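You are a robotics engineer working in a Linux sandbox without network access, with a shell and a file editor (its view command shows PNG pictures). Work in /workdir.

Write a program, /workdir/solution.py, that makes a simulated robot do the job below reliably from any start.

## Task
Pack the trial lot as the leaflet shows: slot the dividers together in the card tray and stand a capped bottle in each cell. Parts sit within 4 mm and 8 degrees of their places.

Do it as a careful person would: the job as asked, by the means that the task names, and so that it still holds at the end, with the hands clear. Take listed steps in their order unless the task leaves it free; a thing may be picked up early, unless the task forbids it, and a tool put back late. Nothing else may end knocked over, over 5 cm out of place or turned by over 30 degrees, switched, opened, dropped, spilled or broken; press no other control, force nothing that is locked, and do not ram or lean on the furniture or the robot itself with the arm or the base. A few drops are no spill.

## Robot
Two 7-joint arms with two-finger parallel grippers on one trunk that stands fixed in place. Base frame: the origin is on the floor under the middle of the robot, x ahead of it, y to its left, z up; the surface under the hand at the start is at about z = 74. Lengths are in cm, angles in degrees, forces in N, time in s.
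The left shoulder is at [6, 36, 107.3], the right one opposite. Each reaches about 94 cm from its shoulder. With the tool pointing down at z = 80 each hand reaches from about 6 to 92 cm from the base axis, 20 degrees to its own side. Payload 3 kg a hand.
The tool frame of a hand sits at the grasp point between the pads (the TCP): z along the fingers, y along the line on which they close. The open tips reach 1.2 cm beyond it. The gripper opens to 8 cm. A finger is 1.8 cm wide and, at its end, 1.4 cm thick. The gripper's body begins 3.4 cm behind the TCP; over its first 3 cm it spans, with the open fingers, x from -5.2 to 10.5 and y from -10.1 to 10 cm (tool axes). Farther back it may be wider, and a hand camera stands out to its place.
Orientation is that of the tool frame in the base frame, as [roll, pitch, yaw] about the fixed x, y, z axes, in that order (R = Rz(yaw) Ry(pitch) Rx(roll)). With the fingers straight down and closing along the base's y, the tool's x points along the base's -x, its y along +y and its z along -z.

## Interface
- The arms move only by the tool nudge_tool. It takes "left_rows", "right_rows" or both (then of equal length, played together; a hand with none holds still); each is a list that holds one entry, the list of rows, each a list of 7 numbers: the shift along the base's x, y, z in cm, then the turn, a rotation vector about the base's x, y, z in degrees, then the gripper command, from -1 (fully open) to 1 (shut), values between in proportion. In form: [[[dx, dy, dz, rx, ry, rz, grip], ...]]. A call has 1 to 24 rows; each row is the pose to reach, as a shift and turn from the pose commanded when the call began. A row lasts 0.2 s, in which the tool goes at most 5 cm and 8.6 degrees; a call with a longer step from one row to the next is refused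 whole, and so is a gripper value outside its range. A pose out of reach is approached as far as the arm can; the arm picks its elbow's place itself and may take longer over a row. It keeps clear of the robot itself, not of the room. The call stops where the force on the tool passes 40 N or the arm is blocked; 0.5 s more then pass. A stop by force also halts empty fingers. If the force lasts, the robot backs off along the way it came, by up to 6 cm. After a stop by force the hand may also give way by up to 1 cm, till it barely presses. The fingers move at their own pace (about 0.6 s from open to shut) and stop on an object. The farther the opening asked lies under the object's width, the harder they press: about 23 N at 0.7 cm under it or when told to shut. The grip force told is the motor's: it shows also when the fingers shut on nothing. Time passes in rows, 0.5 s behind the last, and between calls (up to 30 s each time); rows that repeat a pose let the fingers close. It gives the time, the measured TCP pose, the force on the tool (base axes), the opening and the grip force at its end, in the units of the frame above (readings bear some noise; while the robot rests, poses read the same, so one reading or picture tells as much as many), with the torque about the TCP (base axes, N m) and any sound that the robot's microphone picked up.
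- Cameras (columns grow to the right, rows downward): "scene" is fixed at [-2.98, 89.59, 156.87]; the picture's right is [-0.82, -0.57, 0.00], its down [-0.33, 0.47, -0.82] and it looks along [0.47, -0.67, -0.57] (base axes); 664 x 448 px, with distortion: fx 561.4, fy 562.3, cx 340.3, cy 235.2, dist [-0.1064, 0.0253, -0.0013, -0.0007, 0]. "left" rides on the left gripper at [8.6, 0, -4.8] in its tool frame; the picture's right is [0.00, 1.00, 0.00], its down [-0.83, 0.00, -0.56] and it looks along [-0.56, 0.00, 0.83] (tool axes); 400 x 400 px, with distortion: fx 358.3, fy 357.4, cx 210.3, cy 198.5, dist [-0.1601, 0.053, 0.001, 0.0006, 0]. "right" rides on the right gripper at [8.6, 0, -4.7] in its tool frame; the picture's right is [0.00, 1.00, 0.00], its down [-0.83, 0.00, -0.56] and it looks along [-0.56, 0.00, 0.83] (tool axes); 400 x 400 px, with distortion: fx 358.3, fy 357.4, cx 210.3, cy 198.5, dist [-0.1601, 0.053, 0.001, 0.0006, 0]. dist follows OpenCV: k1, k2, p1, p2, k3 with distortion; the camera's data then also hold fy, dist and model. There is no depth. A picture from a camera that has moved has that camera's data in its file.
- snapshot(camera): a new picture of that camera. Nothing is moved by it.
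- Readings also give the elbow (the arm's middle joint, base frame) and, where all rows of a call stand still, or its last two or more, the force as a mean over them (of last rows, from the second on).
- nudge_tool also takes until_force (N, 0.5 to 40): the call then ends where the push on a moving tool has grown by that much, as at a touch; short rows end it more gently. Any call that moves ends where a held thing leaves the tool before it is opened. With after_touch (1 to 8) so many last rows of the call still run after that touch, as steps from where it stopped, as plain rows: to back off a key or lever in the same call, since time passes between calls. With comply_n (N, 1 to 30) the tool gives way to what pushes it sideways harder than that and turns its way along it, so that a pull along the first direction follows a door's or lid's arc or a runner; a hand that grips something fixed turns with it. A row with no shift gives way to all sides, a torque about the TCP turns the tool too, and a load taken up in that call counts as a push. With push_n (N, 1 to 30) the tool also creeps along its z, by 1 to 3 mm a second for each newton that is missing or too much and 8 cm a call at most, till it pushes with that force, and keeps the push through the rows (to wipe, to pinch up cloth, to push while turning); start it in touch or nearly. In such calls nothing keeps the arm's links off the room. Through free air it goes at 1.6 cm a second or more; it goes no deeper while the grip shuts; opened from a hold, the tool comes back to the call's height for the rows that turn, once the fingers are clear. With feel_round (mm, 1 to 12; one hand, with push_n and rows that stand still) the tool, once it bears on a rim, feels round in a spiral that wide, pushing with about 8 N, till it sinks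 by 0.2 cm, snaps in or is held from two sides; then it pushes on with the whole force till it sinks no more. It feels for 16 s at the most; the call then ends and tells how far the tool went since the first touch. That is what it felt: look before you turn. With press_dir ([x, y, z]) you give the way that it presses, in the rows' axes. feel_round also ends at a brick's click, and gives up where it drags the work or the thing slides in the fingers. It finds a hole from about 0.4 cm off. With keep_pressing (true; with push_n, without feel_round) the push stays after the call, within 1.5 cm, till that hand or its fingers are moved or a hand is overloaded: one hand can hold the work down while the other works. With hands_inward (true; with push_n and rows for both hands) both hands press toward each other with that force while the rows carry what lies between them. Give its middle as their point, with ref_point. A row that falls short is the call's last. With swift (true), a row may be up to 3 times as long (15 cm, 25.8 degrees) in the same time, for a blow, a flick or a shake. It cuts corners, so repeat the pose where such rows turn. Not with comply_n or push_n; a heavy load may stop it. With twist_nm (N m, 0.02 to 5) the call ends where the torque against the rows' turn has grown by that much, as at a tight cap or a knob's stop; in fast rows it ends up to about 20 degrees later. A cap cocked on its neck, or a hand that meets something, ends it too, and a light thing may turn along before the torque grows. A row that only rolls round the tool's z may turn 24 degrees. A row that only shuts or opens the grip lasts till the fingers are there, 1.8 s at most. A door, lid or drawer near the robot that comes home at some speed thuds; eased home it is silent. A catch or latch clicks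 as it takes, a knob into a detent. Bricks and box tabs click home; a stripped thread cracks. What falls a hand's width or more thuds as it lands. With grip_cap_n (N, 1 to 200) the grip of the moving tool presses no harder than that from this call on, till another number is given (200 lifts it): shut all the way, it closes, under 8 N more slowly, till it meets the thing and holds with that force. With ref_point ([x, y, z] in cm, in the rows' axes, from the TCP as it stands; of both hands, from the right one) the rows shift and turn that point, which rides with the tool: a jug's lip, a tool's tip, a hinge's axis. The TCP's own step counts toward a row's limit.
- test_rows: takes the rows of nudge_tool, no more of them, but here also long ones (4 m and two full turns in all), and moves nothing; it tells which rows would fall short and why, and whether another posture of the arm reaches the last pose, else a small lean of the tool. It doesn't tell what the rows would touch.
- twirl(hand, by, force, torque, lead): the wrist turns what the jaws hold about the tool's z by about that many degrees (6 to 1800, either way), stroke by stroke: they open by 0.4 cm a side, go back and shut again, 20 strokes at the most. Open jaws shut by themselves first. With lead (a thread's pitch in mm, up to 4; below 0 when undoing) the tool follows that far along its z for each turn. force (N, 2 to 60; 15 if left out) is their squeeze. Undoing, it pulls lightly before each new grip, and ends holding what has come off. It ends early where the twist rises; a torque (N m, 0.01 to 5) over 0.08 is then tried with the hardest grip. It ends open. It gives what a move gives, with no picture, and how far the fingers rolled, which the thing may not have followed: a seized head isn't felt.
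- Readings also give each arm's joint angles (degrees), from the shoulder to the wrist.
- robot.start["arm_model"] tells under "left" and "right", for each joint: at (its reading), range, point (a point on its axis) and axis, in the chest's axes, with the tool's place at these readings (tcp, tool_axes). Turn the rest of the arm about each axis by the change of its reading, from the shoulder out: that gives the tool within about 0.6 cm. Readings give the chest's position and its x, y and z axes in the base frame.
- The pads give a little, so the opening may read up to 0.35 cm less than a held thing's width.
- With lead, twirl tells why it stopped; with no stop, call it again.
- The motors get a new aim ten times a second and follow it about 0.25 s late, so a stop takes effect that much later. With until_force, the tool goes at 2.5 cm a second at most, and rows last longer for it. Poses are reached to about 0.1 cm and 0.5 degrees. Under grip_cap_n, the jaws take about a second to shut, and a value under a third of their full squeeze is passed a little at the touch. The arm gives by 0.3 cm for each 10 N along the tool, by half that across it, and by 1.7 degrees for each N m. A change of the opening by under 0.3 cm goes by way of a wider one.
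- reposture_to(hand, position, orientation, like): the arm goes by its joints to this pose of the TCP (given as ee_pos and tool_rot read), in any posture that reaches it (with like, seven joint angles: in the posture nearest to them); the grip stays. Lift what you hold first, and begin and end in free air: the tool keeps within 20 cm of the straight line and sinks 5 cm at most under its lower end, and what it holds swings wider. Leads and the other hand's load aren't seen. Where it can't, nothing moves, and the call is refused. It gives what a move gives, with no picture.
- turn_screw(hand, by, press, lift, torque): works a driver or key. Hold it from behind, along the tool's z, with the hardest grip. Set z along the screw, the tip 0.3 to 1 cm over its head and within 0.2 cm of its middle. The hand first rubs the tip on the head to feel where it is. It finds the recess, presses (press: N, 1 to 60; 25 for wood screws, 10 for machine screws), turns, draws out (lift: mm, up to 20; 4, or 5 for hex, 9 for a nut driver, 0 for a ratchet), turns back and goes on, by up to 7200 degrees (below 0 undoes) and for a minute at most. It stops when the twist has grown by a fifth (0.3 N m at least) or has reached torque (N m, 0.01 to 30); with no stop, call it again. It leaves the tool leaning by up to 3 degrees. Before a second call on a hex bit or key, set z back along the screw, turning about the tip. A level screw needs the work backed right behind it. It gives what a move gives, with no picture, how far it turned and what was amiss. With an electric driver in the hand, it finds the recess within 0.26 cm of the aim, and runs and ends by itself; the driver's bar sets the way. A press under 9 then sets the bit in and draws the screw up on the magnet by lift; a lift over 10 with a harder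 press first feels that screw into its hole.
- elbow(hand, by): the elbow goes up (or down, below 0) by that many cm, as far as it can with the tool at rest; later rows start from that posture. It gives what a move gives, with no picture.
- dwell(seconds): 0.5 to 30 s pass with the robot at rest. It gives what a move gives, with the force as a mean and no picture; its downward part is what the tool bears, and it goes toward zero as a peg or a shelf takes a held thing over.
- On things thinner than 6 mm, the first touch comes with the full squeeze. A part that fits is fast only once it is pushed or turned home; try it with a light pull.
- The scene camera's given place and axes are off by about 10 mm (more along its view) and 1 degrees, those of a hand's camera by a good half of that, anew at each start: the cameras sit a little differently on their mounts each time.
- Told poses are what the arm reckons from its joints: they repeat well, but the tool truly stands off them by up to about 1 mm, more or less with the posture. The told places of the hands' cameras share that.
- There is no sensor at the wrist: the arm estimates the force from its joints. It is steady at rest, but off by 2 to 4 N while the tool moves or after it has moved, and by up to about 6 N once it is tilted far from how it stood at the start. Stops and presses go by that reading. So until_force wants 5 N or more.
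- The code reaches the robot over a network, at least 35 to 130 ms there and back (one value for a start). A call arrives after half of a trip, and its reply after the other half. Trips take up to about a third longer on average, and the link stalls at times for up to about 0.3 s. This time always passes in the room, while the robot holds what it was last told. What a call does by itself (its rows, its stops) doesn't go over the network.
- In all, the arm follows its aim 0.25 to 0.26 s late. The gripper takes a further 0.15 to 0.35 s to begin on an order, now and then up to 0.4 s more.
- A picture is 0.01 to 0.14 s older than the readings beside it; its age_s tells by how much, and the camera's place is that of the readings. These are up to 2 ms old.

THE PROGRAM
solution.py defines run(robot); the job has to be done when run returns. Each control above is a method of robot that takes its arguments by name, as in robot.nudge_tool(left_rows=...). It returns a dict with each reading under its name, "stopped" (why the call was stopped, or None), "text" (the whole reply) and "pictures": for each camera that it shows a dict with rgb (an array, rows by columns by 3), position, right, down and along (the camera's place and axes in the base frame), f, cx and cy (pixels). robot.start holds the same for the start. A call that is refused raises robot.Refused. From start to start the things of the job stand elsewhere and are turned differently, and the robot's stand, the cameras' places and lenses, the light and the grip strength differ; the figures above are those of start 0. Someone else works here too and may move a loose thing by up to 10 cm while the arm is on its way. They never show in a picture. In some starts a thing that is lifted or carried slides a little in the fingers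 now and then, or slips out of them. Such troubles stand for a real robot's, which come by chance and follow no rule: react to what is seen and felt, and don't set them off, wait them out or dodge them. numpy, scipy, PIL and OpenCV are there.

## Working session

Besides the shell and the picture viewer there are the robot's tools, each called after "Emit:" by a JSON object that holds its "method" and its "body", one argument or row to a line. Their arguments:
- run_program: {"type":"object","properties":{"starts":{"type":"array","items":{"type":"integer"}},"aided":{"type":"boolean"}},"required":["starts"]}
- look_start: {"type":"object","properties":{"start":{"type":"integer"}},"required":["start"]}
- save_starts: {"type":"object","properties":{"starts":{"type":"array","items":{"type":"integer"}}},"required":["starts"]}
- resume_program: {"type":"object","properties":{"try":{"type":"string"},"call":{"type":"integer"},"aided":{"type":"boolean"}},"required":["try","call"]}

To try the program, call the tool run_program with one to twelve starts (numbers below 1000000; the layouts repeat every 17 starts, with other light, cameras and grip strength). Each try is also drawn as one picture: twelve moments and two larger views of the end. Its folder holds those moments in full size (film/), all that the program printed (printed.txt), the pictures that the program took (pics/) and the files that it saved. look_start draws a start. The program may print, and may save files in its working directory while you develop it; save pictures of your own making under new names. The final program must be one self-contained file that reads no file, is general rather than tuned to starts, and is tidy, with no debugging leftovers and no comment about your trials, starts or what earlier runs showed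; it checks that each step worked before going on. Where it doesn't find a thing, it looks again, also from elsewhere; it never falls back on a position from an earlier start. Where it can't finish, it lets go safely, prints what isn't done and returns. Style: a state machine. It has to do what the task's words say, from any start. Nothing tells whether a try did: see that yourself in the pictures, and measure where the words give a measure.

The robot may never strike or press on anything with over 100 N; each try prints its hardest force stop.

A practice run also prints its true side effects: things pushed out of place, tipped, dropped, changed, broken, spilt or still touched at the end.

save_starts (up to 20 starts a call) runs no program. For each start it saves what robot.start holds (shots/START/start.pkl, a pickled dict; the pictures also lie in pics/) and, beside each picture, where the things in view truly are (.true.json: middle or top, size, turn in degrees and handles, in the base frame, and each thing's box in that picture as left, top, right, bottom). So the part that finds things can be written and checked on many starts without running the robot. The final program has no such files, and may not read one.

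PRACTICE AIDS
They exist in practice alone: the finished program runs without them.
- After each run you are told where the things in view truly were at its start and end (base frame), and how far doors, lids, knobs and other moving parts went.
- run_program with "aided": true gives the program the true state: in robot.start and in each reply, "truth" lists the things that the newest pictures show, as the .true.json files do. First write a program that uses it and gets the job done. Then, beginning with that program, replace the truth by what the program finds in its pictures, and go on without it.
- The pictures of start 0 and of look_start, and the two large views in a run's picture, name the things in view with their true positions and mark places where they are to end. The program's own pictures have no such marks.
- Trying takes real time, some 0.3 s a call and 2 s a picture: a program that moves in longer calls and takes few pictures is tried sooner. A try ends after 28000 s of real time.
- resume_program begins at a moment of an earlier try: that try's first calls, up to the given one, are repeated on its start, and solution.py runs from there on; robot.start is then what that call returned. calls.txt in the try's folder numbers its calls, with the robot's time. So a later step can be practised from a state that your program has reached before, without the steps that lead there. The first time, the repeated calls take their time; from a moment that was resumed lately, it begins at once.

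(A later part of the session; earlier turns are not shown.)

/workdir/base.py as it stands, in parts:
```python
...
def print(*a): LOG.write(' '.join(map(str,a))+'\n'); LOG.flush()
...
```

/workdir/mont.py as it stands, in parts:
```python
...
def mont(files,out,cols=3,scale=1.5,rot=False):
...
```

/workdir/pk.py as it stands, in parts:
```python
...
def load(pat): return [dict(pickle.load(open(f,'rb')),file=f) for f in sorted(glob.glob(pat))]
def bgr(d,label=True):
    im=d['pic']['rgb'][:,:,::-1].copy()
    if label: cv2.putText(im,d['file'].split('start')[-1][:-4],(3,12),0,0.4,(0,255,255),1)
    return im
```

View /workdir/tmp/a.png

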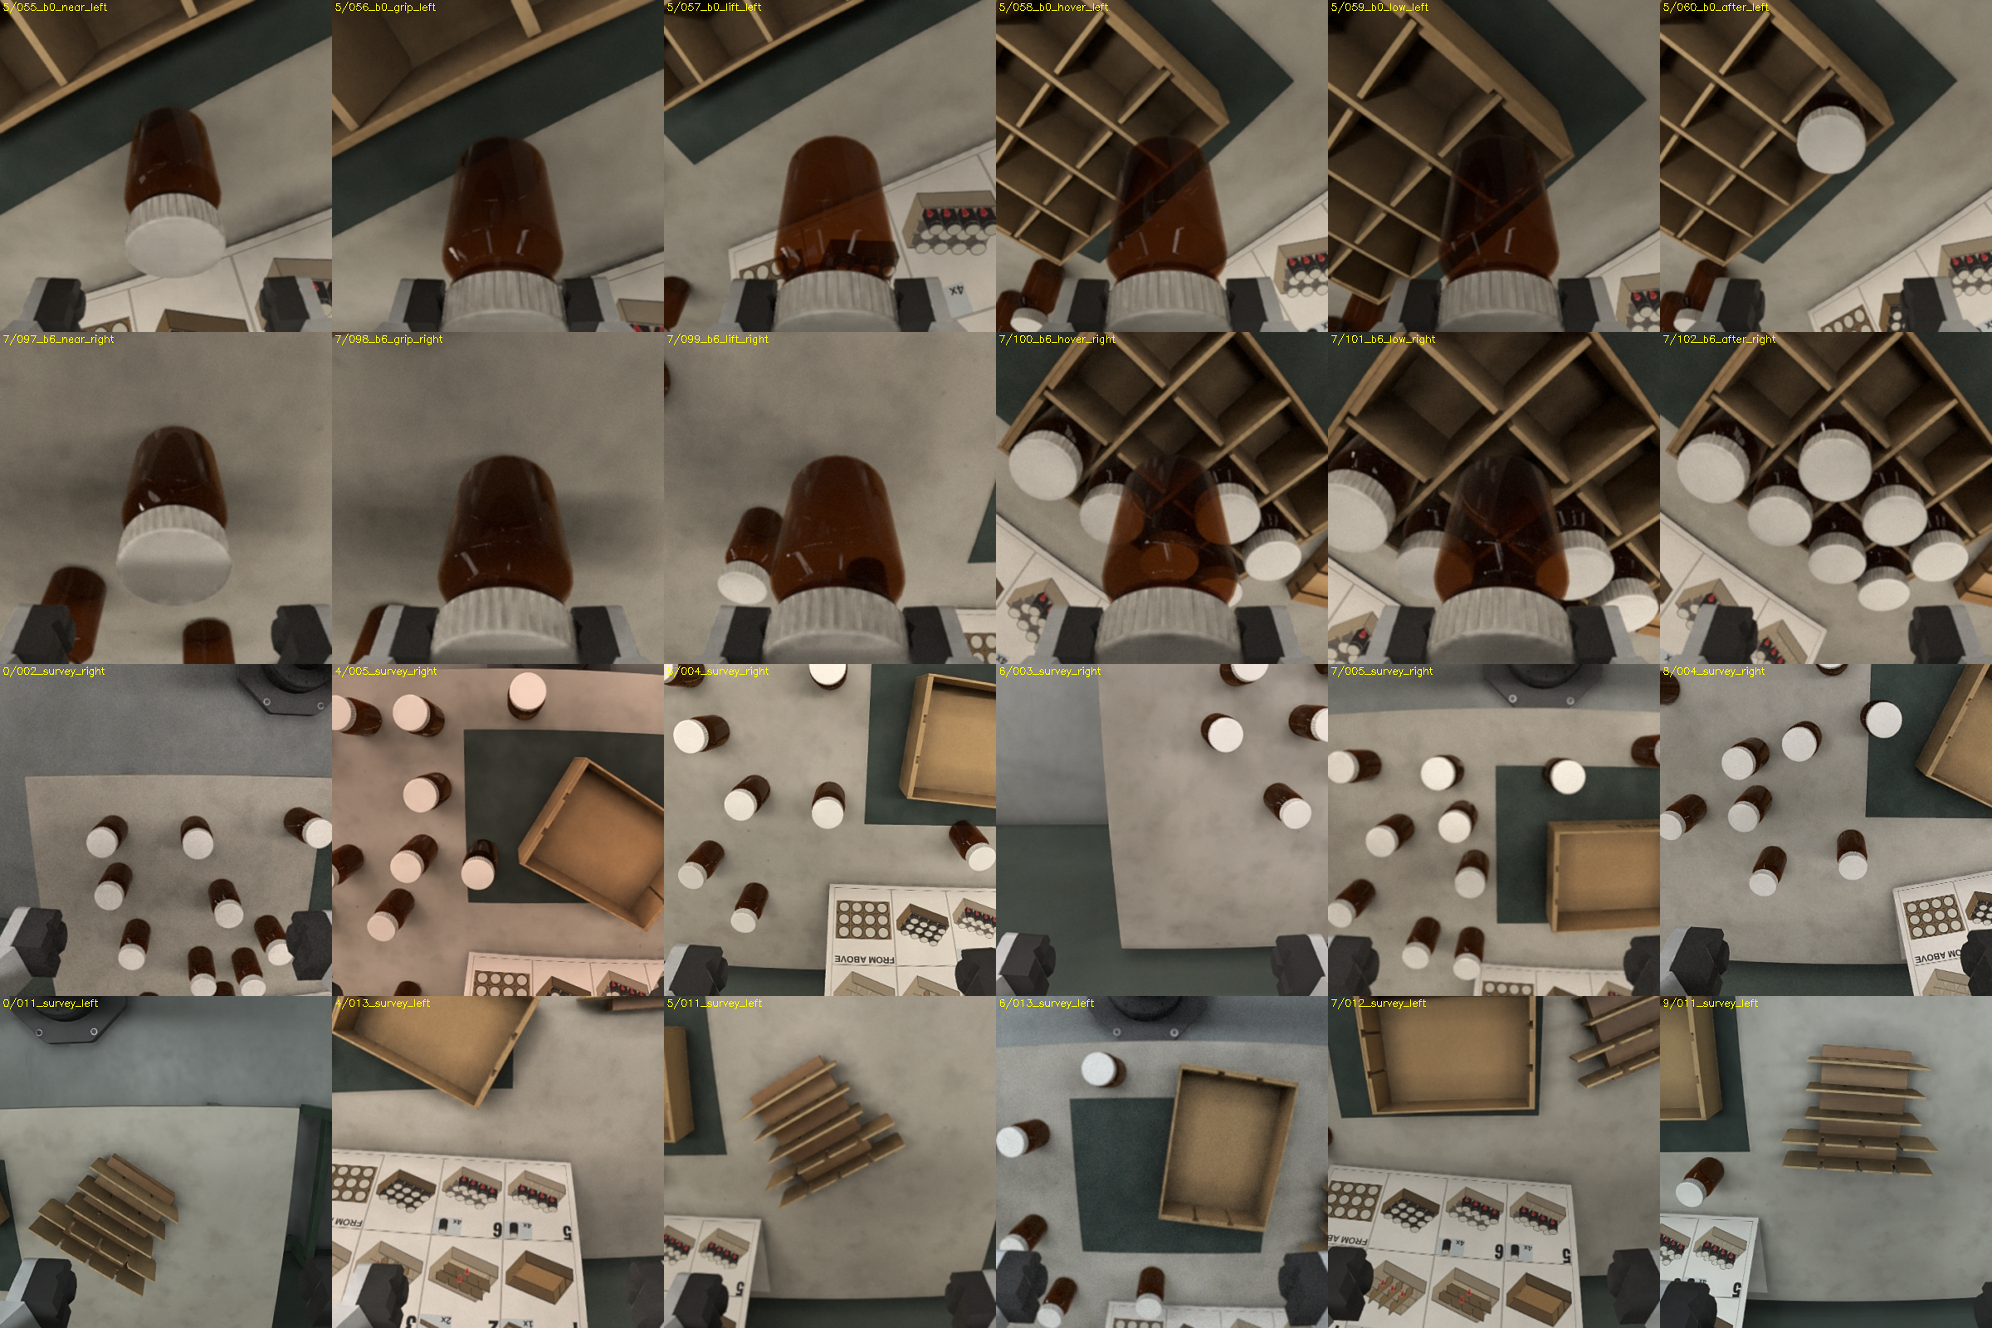

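```bash
cd /workdir && ls && cat base.py && cat pk.py mont.py
```

```text
aided1.py
aided2.py
base.py
data
mont.py
pics
pk.py
runs
shots
solution.py
start0
summ1.py
tmp
import math, time, pickle, os
import numpy as np, cv2
from scipy.spatial.transform import Rotation as Rot
LOG=open('log.txt','w')
def print(*a): LOG.write(' '.join(map(str,a))+'\n'); LOG.flush()
DOWN = np.diag([-1., 1., -1.])
def tool(yaw=0., tilt=0., roll=0.): return Rot.from_euler('ZYX',[yaw,tilt,roll],degrees=True).as_matrix() @ DOWN
class Bot:
    def __init__(s, robot):
        s.r = robot; s.last = robot.start; s.n=0; s.yaw={'left':0.,'right':0.}
        s.grip = {'left': -1., 'right': -1.}; s.truth=robot.start.get('truth')
    def pose(s, h):
        R=Rot.from_euler('xyz', s.last[h + '_tool_rot'], degrees=True).as_matrix()
        a=Rot.from_matrix(R@DOWN).as_euler('ZYX',degrees=True); a[0]+=360*round((s.yaw[h]-a[0])/360); s.yaw[h]=a[0]
        return np.array(s.last[h + '_ee_pos'], float), a
    def go(s, h, p=None, ang=None, opening=None, step=4., turn=7., hold=0, **kw):
        if opening is not None: s.grip[h]=1-opening/4
        while True:
            p0,a0=s.pose(h); p=p0 if p is None else np.array(p,float); a=a0 if ang is None else np.array((list(ang)+[0])[:3],float)
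            n=max(1,math.ceil(np.linalg.norm(p-p0)/step),math.ceil(np.linalg.norm(a-a0)/turn)); m=min(n,20)
            rows=[[*map(float,(p-p0)*k/n),*map(float,Rot.from_matrix(tool(*(a0+(a-a0)*k/n))@tool(*a0).T).as_rotvec(degrees=True)),s.grip[h]] for k in range(1,m+1)]
            rows+=[rows[-1]]*min(hold,24-m)
            r=s.last=s.r.nudge_tool(**{h+'_rows':[rows]},**kw)
            extra=[l[:150] for l in r['text'].split('\n') if not l.startswith(('left_','right_','chest','clock','left joints','right joints'))]
            if extra: print('  TEXT',r['clock'],extra)
            s.pose(h)
            if m==n or r['stopped'] or 'out of reach' in r['text']: return r
    def snap(s, c, tag):
        r = s.r.snapshot(camera=c); s.truth=r.get('truth'); s.n+=1
        pickle.dump(dict(pic=r['pictures'][c],truth=s.truth,cam=c,tag=tag,read={k:v for k,v in s.last.items() if k not in('truth','pictures')}), open(f'{s.n:03d}_{tag}_{c}.pkl', 'wb'))
        return r
    def near(s,name,p):
        c=[t for t in s.truth if name in t['name']]
        return min(c,key=lambda t:np.linalg.norm(np.array(t['centre'])[:len(p)]-p)) if c else None
import pickle,glob,cv2,numpy as np
from mont import mont
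def load(pat): return [dict(pickle.load(open(f,'rb')),file=f) for f in sorted(glob.glob(pat))]
def bgr(d,label=True):
    im=d['pic']['rgb'][:,:,::-1].copy()
    if label: cv2.putText(im,d['file'].split('start')[-1][:-4],(3,12),0,0.4,(0,255,255),1)
    return im
import sys,cv2,numpy as np
def mont(files,out,cols=3,scale=1.5,rot=False):
    ims=[]
    for f in files:
        im=cv2.imread(f) if isinstance(f,str) else f
        if rot: im=im[::-1,::-1].copy()
        im=cv2.resize(im,None,fx=scale,fy=scale,interpolation=cv2.INTER_CUBIC)
        if isinstance(f,str): cv2.putText(im,f.split('/')[-1][:-4],(4,14),0,0.5,(0,255,255),1)
        ims.append(im)
    H=max(i.shape[0] for i in ims);W=max(i.shape[1] for i in ims)
    ims=[cv2.copyMakeBorder(i,0,H-i.shape[0],0,W-i.shape[1],cv2.BORDER_CONSTANT) for i in ims]
    while len(ims)%cols: ims.append(np.zeros_like(ims[0]))
    cv2.imwrite(out,np.vstack([np.hstack(ims[i:i+cols]) for i in range(0,len(ims),cols)]))
if __name__=='__main__':
    mont(sys.argv[5:],sys.argv[1],int(sys.argv[2]),float(sys.argv[3]),sys.argv[4]=='1')
```

```bash
cd /workdir && cat aided2.py && ls data/* | head -150
```

```text
import math, time, pickle, os, json
import numpy as np, cv2
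from scipy.spatial.transform import Rotation as Rot

LOG=open('log.txt','w')
def print(*a): LOG.write(' '.join(map(str,a))+'\n'); LOG.flush()
def Rz(d): return Rot.from_euler('z', d, degrees=True).as_matrix()
def Ry(d): return Rot.from_euler('y', d, degrees=True).as_matrix()
DOWN = np.diag([-1., 1., -1.])
def tool(yaw=0., tilt=0.): return Rz(yaw) @ Ry(tilt) @ DOWN
SH={'left':np.array([6,36,107.3]),'right':np.array([6,-36,107.3])}
SG={'left':1,'right':-1}
def spare(h,p,yaw,tilt):
    z=tool(yaw,tilt)[:,2]; f=np.array(p)-21*z-SH[h]; a=f@z; r=np.linalg.norm(f-a*z)
    return 71.9-math.hypot(a,r-8.8)
def az(h,p): return math.degrees(math.atan2(p[1]-SH[h][1],p[0]-SH[h][0]))
def yaw_ok(h,p,yaw): return -195<SG[h]*(yaw-az(h,p))<105
class Bot:
    def __init__(s, robot):
        s.r = robot; s.last = robot.start; s.n=0
        s.cmd = {h: s.pose(h) for h in SH}; s.ang={h:np.zeros(2) for h in SH}
        s.grip = {'left': -1., 'right': -1.}; s.truth=robot.start['truth']
    def pose(s, h):
        return np.array(s.last[h + '_ee_pos'], float), Rot.from_euler('xyz', s.last[h + '_tool_rot'], degrees=True).as_matrix()
    def call(s,h,poses,**kw):
        p0,R0=s.cmd[h]
        rows=[[*map(float,p-p0),*map(float,Rot.from_matrix(R@R0.T).as_rotvec(degrees=True)),s.grip[h]] for p,R in poses]
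        s.last=s.r.nudge_tool(**{h+'_rows':[rows]},**kw); s.cmd[h]=poses[-1]
        if s.last['stopped']:
            s.cmd[h]=s.pose(h)
            if 'as much as was asked' not in s.last['stopped']: print('  STOP',s.last['clock'],s.last['stopped'])
        elif np.linalg.norm(s.pose(h)[0]-s.cmd[h][0])>0.4 or 'out of reach' in s.last['text']: s.cmd[h]=s.pose(h); s.last['stopped']='short'
        extra=[l for l in s.last['text'].split('\n') if not l.startswith(('left_','right_','chest','clock','left joints','right joints','stopped in'))]
        if extra: print('  TEXT',s.last['clock'],extra)
        return s.last
    def go(s, h, p, ang=None, opening=None, step=4., turn=7., hold=0, **kw):
        p0=s.cmd[h][0]; a0=s.ang[h]; p=np.array(p,float); a=a0 if ang is None else np.array(ang,float)
        if opening is not None: s.grip[h]=1-opening/4
        n=max(1,math.ceil(np.linalg.norm(p-p0)/step),math.ceil(np.linalg.norm(a-a0)/turn))
        poses=[(p0+(p-p0)*k/n,tool(*(a0+(a-a0)*k/n))) for k in range(1,n+1)]; poses+=[poses[-1]]*hold
        s.ang[h]=a; poses=[(p0,tool(*a0))]*int(np.abs(tool(*a0)-s.cmd[h][1]).sum()>0.02)+poses
        for i in range(0,len(poses),20):
            r=s.call(h,poses[i:i+20],**kw)
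            if r['stopped']:
                R=s.pose(h)[1]; k=min(range(n+1),key=lambda k:np.abs(tool(*(a0+(a-a0)*k/n))-R).sum()); s.ang[h]=a0+(a-a0)*k/n
                return r
        e=np.linalg.norm(s.pose(h)[0]-p)
        if e>0.3: print('  SHORT',s.last['clock'],h,p.round(1),a,e)
        return r
    def snap(s, c, tag):
        r = s.r.snapshot(camera=c); s.truth=r['truth']; s.n+=1
        pickle.dump(dict(pic=r['pictures'][c],truth=r['truth'],cam=c,tag=tag,read={k:v for k,v in s.last.items() if k not in('truth','pictures')}), open(f'{s.n:03d}_{tag}_{c}.pkl', 'wb'))
        return r
    def near(s,name,p):
        c=[t for t in s.truth if name in t['name']]
        return min(c,key=lambda t:np.linalg.norm(np.array(t['centre'])[:len(p)]-p)) if c else None
def short(t): return None if t is None else (t['centre'],t['yaw'],t['tilt'])
def pick_pose(h,src,dst,syaws,dyaws,rigid,zs=(82,94)):
    best=None
    for tilt in (0,8,15,20,25):
        for a in syaws:
            if not yaw_ok(h,src,a) or min(spare(h,[*src[:2],z],a,tilt) for z in zs)<0.8: continue
            for b in dyaws:
                if not yaw_ok(h,dst,b) or min(spare(h,[*dst[:2],z],b,tilt) for z in zs)<0.8: continue
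                c=tilt*10+abs(a-az(h,src))*.5+abs(b-az(h,dst))*.5+abs(a-b)*.2
                if best is None or c<best[0]: best=(c,a,b,tilt)
    return best
PARK={'left':[38,50,106],'right':[38,-50,106]}
def run(robot):
    b=Bot(robot); bottles=[]
    def gather():
        for t in b.truth:
            if 'bottle' in t['name'] and t['centre'][2]<78.8 and t['tilt']<10 and not any(np.linalg.norm(np.array(t['centre'][:2])-q)<1 for q in bottles): bottles.append(np.array(t['centre'][:2]))
    gather(); tray=b.near('tray',[0,0]); divs=[t for t in b.truth if t['name'].endswith('divider')]
    for h in SH: b.go(h,PARK[h],(0,0))
    b.snap('scene','survey'); gather(); tray=b.near('tray',[0,0]) or tray
    divs=[t for t in b.truth if t['name'].endswith('divider')] if len(divs)<5 else divs
    for x,y in ((45,-45),(62,-45),(62,-15),(45,-10)):
        b.go('right',[x,y,113],(0,20 if x<50 else 10)); b.snap('right','survey'); gather()
    b.go('right',PARK['right'],(0,0))
    print('bottles',len(bottles),'divs',len(divs))
    def frame(t):
        y=(t['yaw']+180)%180-180+0.; u=np.array([math.cos(math.radians(y)),math.sin(math.radians(y))])
        if frame.u is not None and u@frame.u<0: u=-u; y+=180
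        frame.u=u
        return np.array(t['centre'][:2]),y,u,np.array([-u[1],u[0]])
    frame.u=None
    def retray(tag):
        nonlocal tray
        t=b.near('tray',[0,0])
        if t is None: b.snap('scene','lost'); t=b.near('tray',[0,0]) or tray
        if np.linalg.norm(np.array(t['centre'])-tray['centre'])>0.25 or abs(t['yaw']-tray['yaw'])>1: print('  TRAY MOVED',tag,b.last['clock'],short(tray),short(t))
        tray=t
    def carry(h,name,src,dstf,syaw,dyawf,tilt,zg,zc,zp,op,tag):
        b.go(h,[*b.cmd[h][0][:2],max(b.cmd[h][0][2],92)],opening=op)
        b.go(h,[*src,max(zc,91)],(syaw,tilt),opening=op)
        b.go(h,[*src,zg+3.5],hold=2); b.snap(h,tag+'_near')
        t=b.near(name,src)
        if t is None or np.linalg.norm(t['centre'][:2]-src)>0.3:
            b.snap('scene','lost'); print('  SRC MOVED',b.last['clock'],tag,src,short(b.near(name,src))); return False
        b.go(h,[*src,zg],step=1,until_force=8)
        r=b.go(h,b.cmd[h][0],opening=0,hold=1); o=r[h+'_opening']; t0=b.last['clock']
        def rel(w):
            b.truth=b.last['truth']
            p,R=b.pose(h); t=b.near(name,p-[0,0,3.5])
            return f"{w} {None if t is None else ((Rz(b.ang[h][0]).T@(t['centre']-p)).round(1).tolist(),t['tilt'])} o{b.last[h+'_opening']}"
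        def dropped(w):
            if b.last[h+'_opening']<o-0.15 or 'left the tool' in b.last['text']:
                p=b.pose(h)[0]; tt=b.last['clock']-t0; b.go(h,p+[0,0,3],hold=8); b.snap(h,'dropped'); own=b.truth; b.snap('scene','dropped')
                print('  DROPPED',tag,w,'after',round(tt,1),'src',src,'tcp',p,'dst',dstf().round(1),msg,set(str(short(x)) for x in b.truth+own if x['tilt']>5 or (name in x['name'] and np.linalg.norm(x['centre'][:2]-p[:2])<5))); return True
        msg=[rel('grip')]
        b.go(h,[*src,zc],step=2); msg.append(rel('lift'))
        if dropped('lift'): return None
        b.go(h,[*dstf(),zc],(dyawf(),tilt),step=3); msg.append(rel('hover'))
        if dropped('carry'): return None
        b.snap(h,tag+'_hover'); retray(tag)
        zl=zp+7.2
        b.go(h,[*dstf(),zl],(dyawf(),tilt),step=2); msg.append(rel('low'))
        if dropped('low'): return None
        r=b.go(h,[*dstf(),zp-0.1],step=0.5,until_force=7); z=r[h+'_ee_pos'][2]; msg.append(rel('down'))
        if dropped('down'): return True
        b.go(h,b.cmd[h][0],opening=op if 'div' in name else o+0.9,hold=1)
        b.go(h,[*dstf(),zc]); b.truth=b.last['truth']; t=b.near(name,dstf())
        print(tag,h,'tilt',tilt,b.last['clock'],'|'.join(msg),'z',round(z-zp,2),'err',(t['centre'][:2]-dstf()).round(1),t['centre'][2],t['tilt'])
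        return True
    jobs=[('long',0,2.62),('long',0,-2.62),('short',5.25,0),('short',0,0),('short',-5.25,0)]
    for k,(n,a,c) in enumerate(jobs):
        for tries in range(3):
            ds=[d for d in divs if n in d['name']]
            if not ds: break
            d=ds[0]; src=np.array(d['centre'][:2])
            dstf=lambda: (lambda T,y,u,v:T+a*u+c*v)(*frame(tray))
            y0=frame(tray)[1]
            pl=pick_pose('left',src,dstf(),[d['yaw']+180*i for i in range(-2,3)],[y0+(90 if n=='short' else 0)+180*i for i in range(-3,3)],True,(80,90))
            if pl is None: print('no reach',n); break
            r=carry('left',d['name'],src,dstf,pl[1],lambda:pl[2]+frame(tray)[1]-y0,pl[3],79.6,89,79.4,2.2,f'd{k}')
            if r is not False: divs.remove(d); break
            b.go('left',[*b.cmd['left'][0][:2],100]); b.snap('left','lost')
            divs=[t for t in b.truth if t['name'].endswith('divider') and t['centre'][2]>77.6 and np.linalg.norm(t['centre'][:2]-frame(tray)[0])>8]
    T,y,u,v=frame(tray); sv=1 if v@(T-[6,-20])>0 else -1; su=1 if u@(T-[6,-36])>0 else -1
    cur='left'
    for k,(c,a) in enumerate([(sv*c*5.25,su*a*5.25) for c in (1,0,-1) for a in (1.5,.5,-.5,-1.5)]):
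      for tries in range(3):
        dstf=lambda: (lambda T,y,u,v:T+a*u+c*v)(*frame(tray))
        y0=frame(tray)[1]; best=None
        for h in SH:
            for i,q in enumerate(bottles):
                pl=pick_pose(h,q,dstf(),np.arange(-240,240,30),[y0+45+90*i for i in range(-6,6)],False)
                if pl:
                    cost=pl[0]+np.linalg.norm(q-dstf())+(30 if h!=cur else 0)+(q[1]>5)*(-40 if h=='left' else 40)+(50 if h=='left' else 0)
                    if best is None or cost<best[0]: best=(cost,h,i,pl)
        if best is None: break
        if best is None: print('no reach',k,len(bottles)); break
        _,h,i,pl=best
        if h!=cur: b.go(cur,[*b.cmd[cur][0][:2],100]); b.go(cur,PARK[cur],(0,0)); cur=h
        r=carry(h,'bottle',bottles.pop(i),dstf,pl[1],lambda:pl[2]+frame(tray)[1]-y0,pl[3],82.2,93.5,82.8,6.4,f'b{k}')
        if r: break
        gather(); b.go(h,[*b.cmd[h][0][:2],102]); b.snap(h,'lost'); b.snap('scene','lost'); bottles[:]=[q for q in bottles if not any(0.1<np.linalg.norm(np.array(t['centre'][:2])-q)<4 for t in b.truth if 'bottle' in t['name'])]; gather()
        bottles[:]=[q for q in bottles if np.linalg.norm(q-frame(tray)[0])>11]
data/005_start0:
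001_survey_scene.pkl
002_survey_right.pkl
003_survey_right.pkl
004_survey_right.pkl
005_survey_right.pkl
006_calib_right.pkl
007_calib_right.pkl
008_calib_right.pkl
009_calib_right.pkl
010_calib_right.pkl
011_survey_left.pkl
012_survey_left.pkl
013_survey_left.pkl
014_survey_left.pkl
015_calib_left.pkl
016_calib_left.pkl
017_calib_left.pkl
018_calib_left.pkl
019_calib_left.pkl
020_d0_far_left.pkl
021_d0_near_left.pkl
022_d0_grip_left.pkl
023_d0_lift_left.pkl
024_d0_hover_left.pkl
025_d0_low_left.pkl
026_d0_after_left.pkl
027_d1_far_left.pkl
028_d1_near_left.pkl
029_d1_grip_left.pkl
030_d1_lift_left.pkl
031_d1_hover_left.pkl
032_d1_low_left.pkl
033_d1_after_left.pkl
034_d2_far_left.pkl
035_d2_near_left.pkl
036_d2_grip_left.pkl
037_d2_lift_left.pkl
038_d2_hover_left.pkl
039_d2_low_left.pkl
040_d2_after_left.pkl
041_d3_far_left.pkl
042_d3_near_left.pkl
043_d3_grip_left.pkl
044_d3_lift_left.pkl
045_d3_hover_left.pkl
046_d3_low_left.pkl
047_d3_after_left.pkl
048_d4_far_left.pkl
049_d4_near_left.pkl
050_d4_grip_left.pkl
051_d4_lift_left.pkl
052_d4_hover_left.pkl
053_d4_low_left.pkl
054_d4_after_left.pkl
055_b0_far_right.pkl
056_b0_near_right.pkl
057_b0_grip_right.pkl
058_b0_lift_right.pkl
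059_b0_hover_right.pkl
060_dropped_scene.pkl
061_lost_right.pkl
062_lost_scene.pkl
063_b0_far_right.pkl
064_b0_near_right.pkl
065_b0_grip_right.pkl
066_b0_lift_right.pkl
067_b0_hover_right.pkl
068_b0_low_right.pkl
069_b0_after_right.pkl
070_b1_far_right.pkl
071_b1_near_right.pkl
072_b1_grip_right.pkl
073_b1_lift_right.pkl
074_b1_hover_right.pkl
075_b1_low_right.pkl
076_b1_after_right.pkl
077_b2_far_right.pkl
078_b2_near_right.pkl
079_lost_scene.pkl
080_lost_right.pkl
081_lost_scene.pkl
082_b2_far_right.pkl
083_b2_near_right.pkl
084_b2_grip_right.pkl
085_b2_lift_right.pkl
086_b2_hover_right.pkl
087_b2_low_right.pkl
088_b2_after_right.pkl
089_b3_far_right.pkl
090_b3_near_right.pkl
091_b3_grip_right.pkl
092_b3_lift_right.pkl
093_b3_hover_right.pkl
094_b3_low_right.pkl
095_b3_after_right.pkl
096_b4_far_right.pkl
097_b4_near_right.pkl
098_b4_grip_right.pkl
099_b4_lift_right.pkl
100_b4_hover_right.pkl
101_b4_low_right.pkl
102_b4_after_right.pkl
103_b5_far_right.pkl
104_b5_near_right.pkl
105_b5_grip_right.pkl
106_b5_lift_right.pkl
107_b5_hover_right.pkl
108_b5_low_right.pkl
109_b5_after_right.pkl
110_b6_far_right.pkl
111_b6_near_right.pkl
112_b6_grip_right.pkl
113_b6_lift_right.pkl
114_b6_hover_right.pkl
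115_b6_low_right.pkl
116_b6_after_right.pkl
117_b7_far_right.pkl
118_b7_near_right.pkl
119_b7_grip_right.pkl
120_b7_lift_right.pkl
121_b7_hover_right.pkl
122_b7_low_right.pkl
123_b7_after_right.pkl
124_b8_far_right.pkl
125_b8_near_right.pkl
126_b8_grip_right.pkl
127_b8_lift_right.pkl
128_b8_hover_right.pkl
129_dropped_scene.pkl
calls.txt
film
film.png
log.txt
pics
printed.txt
solution.py

data/005_start1:
001_survey_scene.pkl
002_survey_right.pkl
003_survey_right.pkl
004_survey_right.pkl
005_survey_right.pkl
006_calib_right.pkl
007_calib_right.pkl
calls.txt
film
film.png
log.txt
```

```bash
cd /workdir && python3 -c "
from pk import *
ds=load('data/005_start0/00[2-9]*.pkl')+load('data/005_start0/01[0-9]*.pkl')
mont([bgr(d) for d in ds[:16]],'tmp/a.png',4,1.2)
for d in ds[:18]: print(d['file'][-24:],d['read'][d['cam']+'_ee_pos'],d['read'][d['cam']+'_tool_rot'])
for t in ds[4]['truth']: print(t)
"; for s in 0 1 4 5 6 7 8 9; do ls data/005_start$s | grep -c pkl; done; ls data
```

```text
rt0/002_survey_right.pkl [44.98, -44.97, 112.97] [-180.0, -20.2, 179.8]
rt0/003_survey_right.pkl [62.02, -45.0, 113.0] [-179.9, -10.0, -179.9]
rt0/004_survey_right.pkl [62.03, -14.99, 113.06] [-179.7, -9.9, 180.0]
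rt0/005_survey_right.pkl [44.99, -15.02, 113.01] [180.0, -19.9, 179.9]
art0/006_calib_right.pkl [59.67, 0.57, 98.26] [179.9, -25.1, -145.6]
art0/007_calib_right.pkl [55.0, -0.22, 96.82] [-179.9, -14.8, -65.6]
art0/008_calib_right.pkl [57.26, -3.57, 96.82] [-180.0, -15.0, 134.1]
art0/009_calib_right.pkl [55.26, -2.28, 96.99] [179.9, -10.1, 24.4]
art0/010_calib_right.pkl [55.72, -2.15, 93.44] [-180.0, 0.0, -145.9]
art0/011_survey_left.pkl [44.97, 39.97, 113.0] [179.8, -19.9, -179.8]
art0/012_survey_left.pkl [61.99, 39.97, 113.02] [179.9, -10.3, 180.0]
art0/013_survey_left.pkl [62.0, 10.05, 113.07] [179.7, -10.2, -179.9]
art0/014_survey_left.pkl [44.97, 10.06, 113.01] [180.0, -19.7, -179.8]
tart0/015_calib_left.pkl [59.51, -4.98, 98.3] [-179.9, -24.9, 142.5]
tart0/016_calib_left.pkl [54.77, -3.96, 96.86] [179.7, -15.1, 62.4]
tart0/017_calib_left.pkl [57.43, -0.74, 96.85] [-179.8, -15.0, -137.3]
tart0/018_calib_left.pkl [55.32, -1.81, 97.0] [-180.0, -10.4, -27.6]
tart0/019_calib_left.pkl [55.78, -1.98, 93.46] [-179.9, -0.2, 142.9]
{'name': 'card tray', 'centre': [55.8, -2.1, 77.4], 'size': [22.1, 16.1, 6.4], 'yaw': -76.0, 'tilt': 0, 'foot_top_z': [74.2, 80.6]}
{'name': 'short divider', 'centre': [54.3, 34.0, 77.7], 'size': [15.3, 0.3, 5.8], 'yaw': -125.0, 'tilt': 0, 'foot_top_z': [74.8, 80.6]}
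{'name': 'short divider', 'centre': [57.2, 32.0, 77.7], 'size': [15.3, 0.3, 5.8], 'yaw': -125.0, 'tilt': 0, 'foot_top_z': [74.8, 80.6]}
{'name': 'short divider', 'centre': [60.2, 29.9, 77.7], 'size': [15.3, 0.3, 5.8], 'yaw': -125.0, 'tilt': 0, 'foot_top_z': [74.8, 80.6]}
{'name': 'long divider', 'centre': [63.1, 27.8, 77.7], 'size': [21.4, 0.3, 5.8], 'yaw': -125.0, 'tilt': 0, 'foot_top_z': [74.8, 80.6]}
{'name': 'long divider', 'centre': [66.1, 25.7, 77.7], 'size': [21.4, 0.3, 5.8], 'yaw': -125.0, 'tilt': 0, 'foot_top_z': [74.8, 80.6]}
{'name': 'capped bottle', 'centre': [68.7, -28.7, 78.4], 'size': [4.7, 4.7, 8.8], 'yaw': -97.0, 'tilt': 0, 'foot_top_z': [74.0, 82.8]}
{'name': 'capped bottle', 'centre': [49.2, -25.3, 78.4], 'size': [4.7, 4.7, 8.8], 'yaw': -100.0, 'tilt': 0, 'foot_top_z': [74.0, 82.8]}
{'name': 'capped bottle', 'centre': [50.8, -42.1, 78.4], 'size': [4.7, 4.7, 8.8], 'yaw': -82.0, 'tilt': 0, 'foot_top_z': [74.0, 82.8]}
{'name': 'capped bottle', 'centre': [58.8, -54.7, 78.4], 'size': [4.7, 4.7, 8.8], 'yaw': 163.0, 'tilt': 0, 'foot_top_z': [74.0, 82.8]}
{'name': 'capped bottle', 'centre': [61.6, -37.2, 78.4], 'size': [4.7, 4.7, 8.8], 'yaw': 2.0, 'tilt': 0, 'foot_top_z': [74.0, 82.8]}
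{'name': 'capped bottle', 'centre': [69.5, -51.9, 78.4], 'size': [4.7, 4.7, 8.8], 'yaw': 97.0, 'tilt': 0, 'foot_top_z': [74.0, 82.8]}
{'name': 'capped bottle', 'centre': [73.9, -14.4, 78.6], 'size': [4.7, 4.7, 8.8], 'yaw': 38.0, 'tilt': 0, 'foot_top_z': [74.2, 83.0]}
{'name': 'capped bottle', 'centre': [50.7, -55.2, 78.4], 'size': [4.7, 4.7, 8.8], 'yaw': -84.0, 'tilt': 0, 'foot_top_z': [74.0, 82.8]}
{'name': 'divider stand', 'centre': [60.2, 29.9, 75.3], 'size': [12.0, 18.0, 2.6], 'yaw': -125.0, 'tilt': 0, 'foot_top_z': [74.0, 76.6]}
{'name': 'leaflet', 'centre': [93.8, -6.2, 87.3], 'size': [42.0, 19.3, 26.5], 'yaw': -85.0, 'tilt': 0, 'foot_top_z': [74.0, 100.5]}
129
7
133
119
126
126
130
144
005_start0
005_start1
005_start4
005_start5
005_start6
005_start7
005_start8
005_start9
006_start17
006_start18
006_start21
006_start22
006_start23
006_start24
006_start25
006_start27
006_start29
006_start30
006_start31
006_start32
007_start20
```

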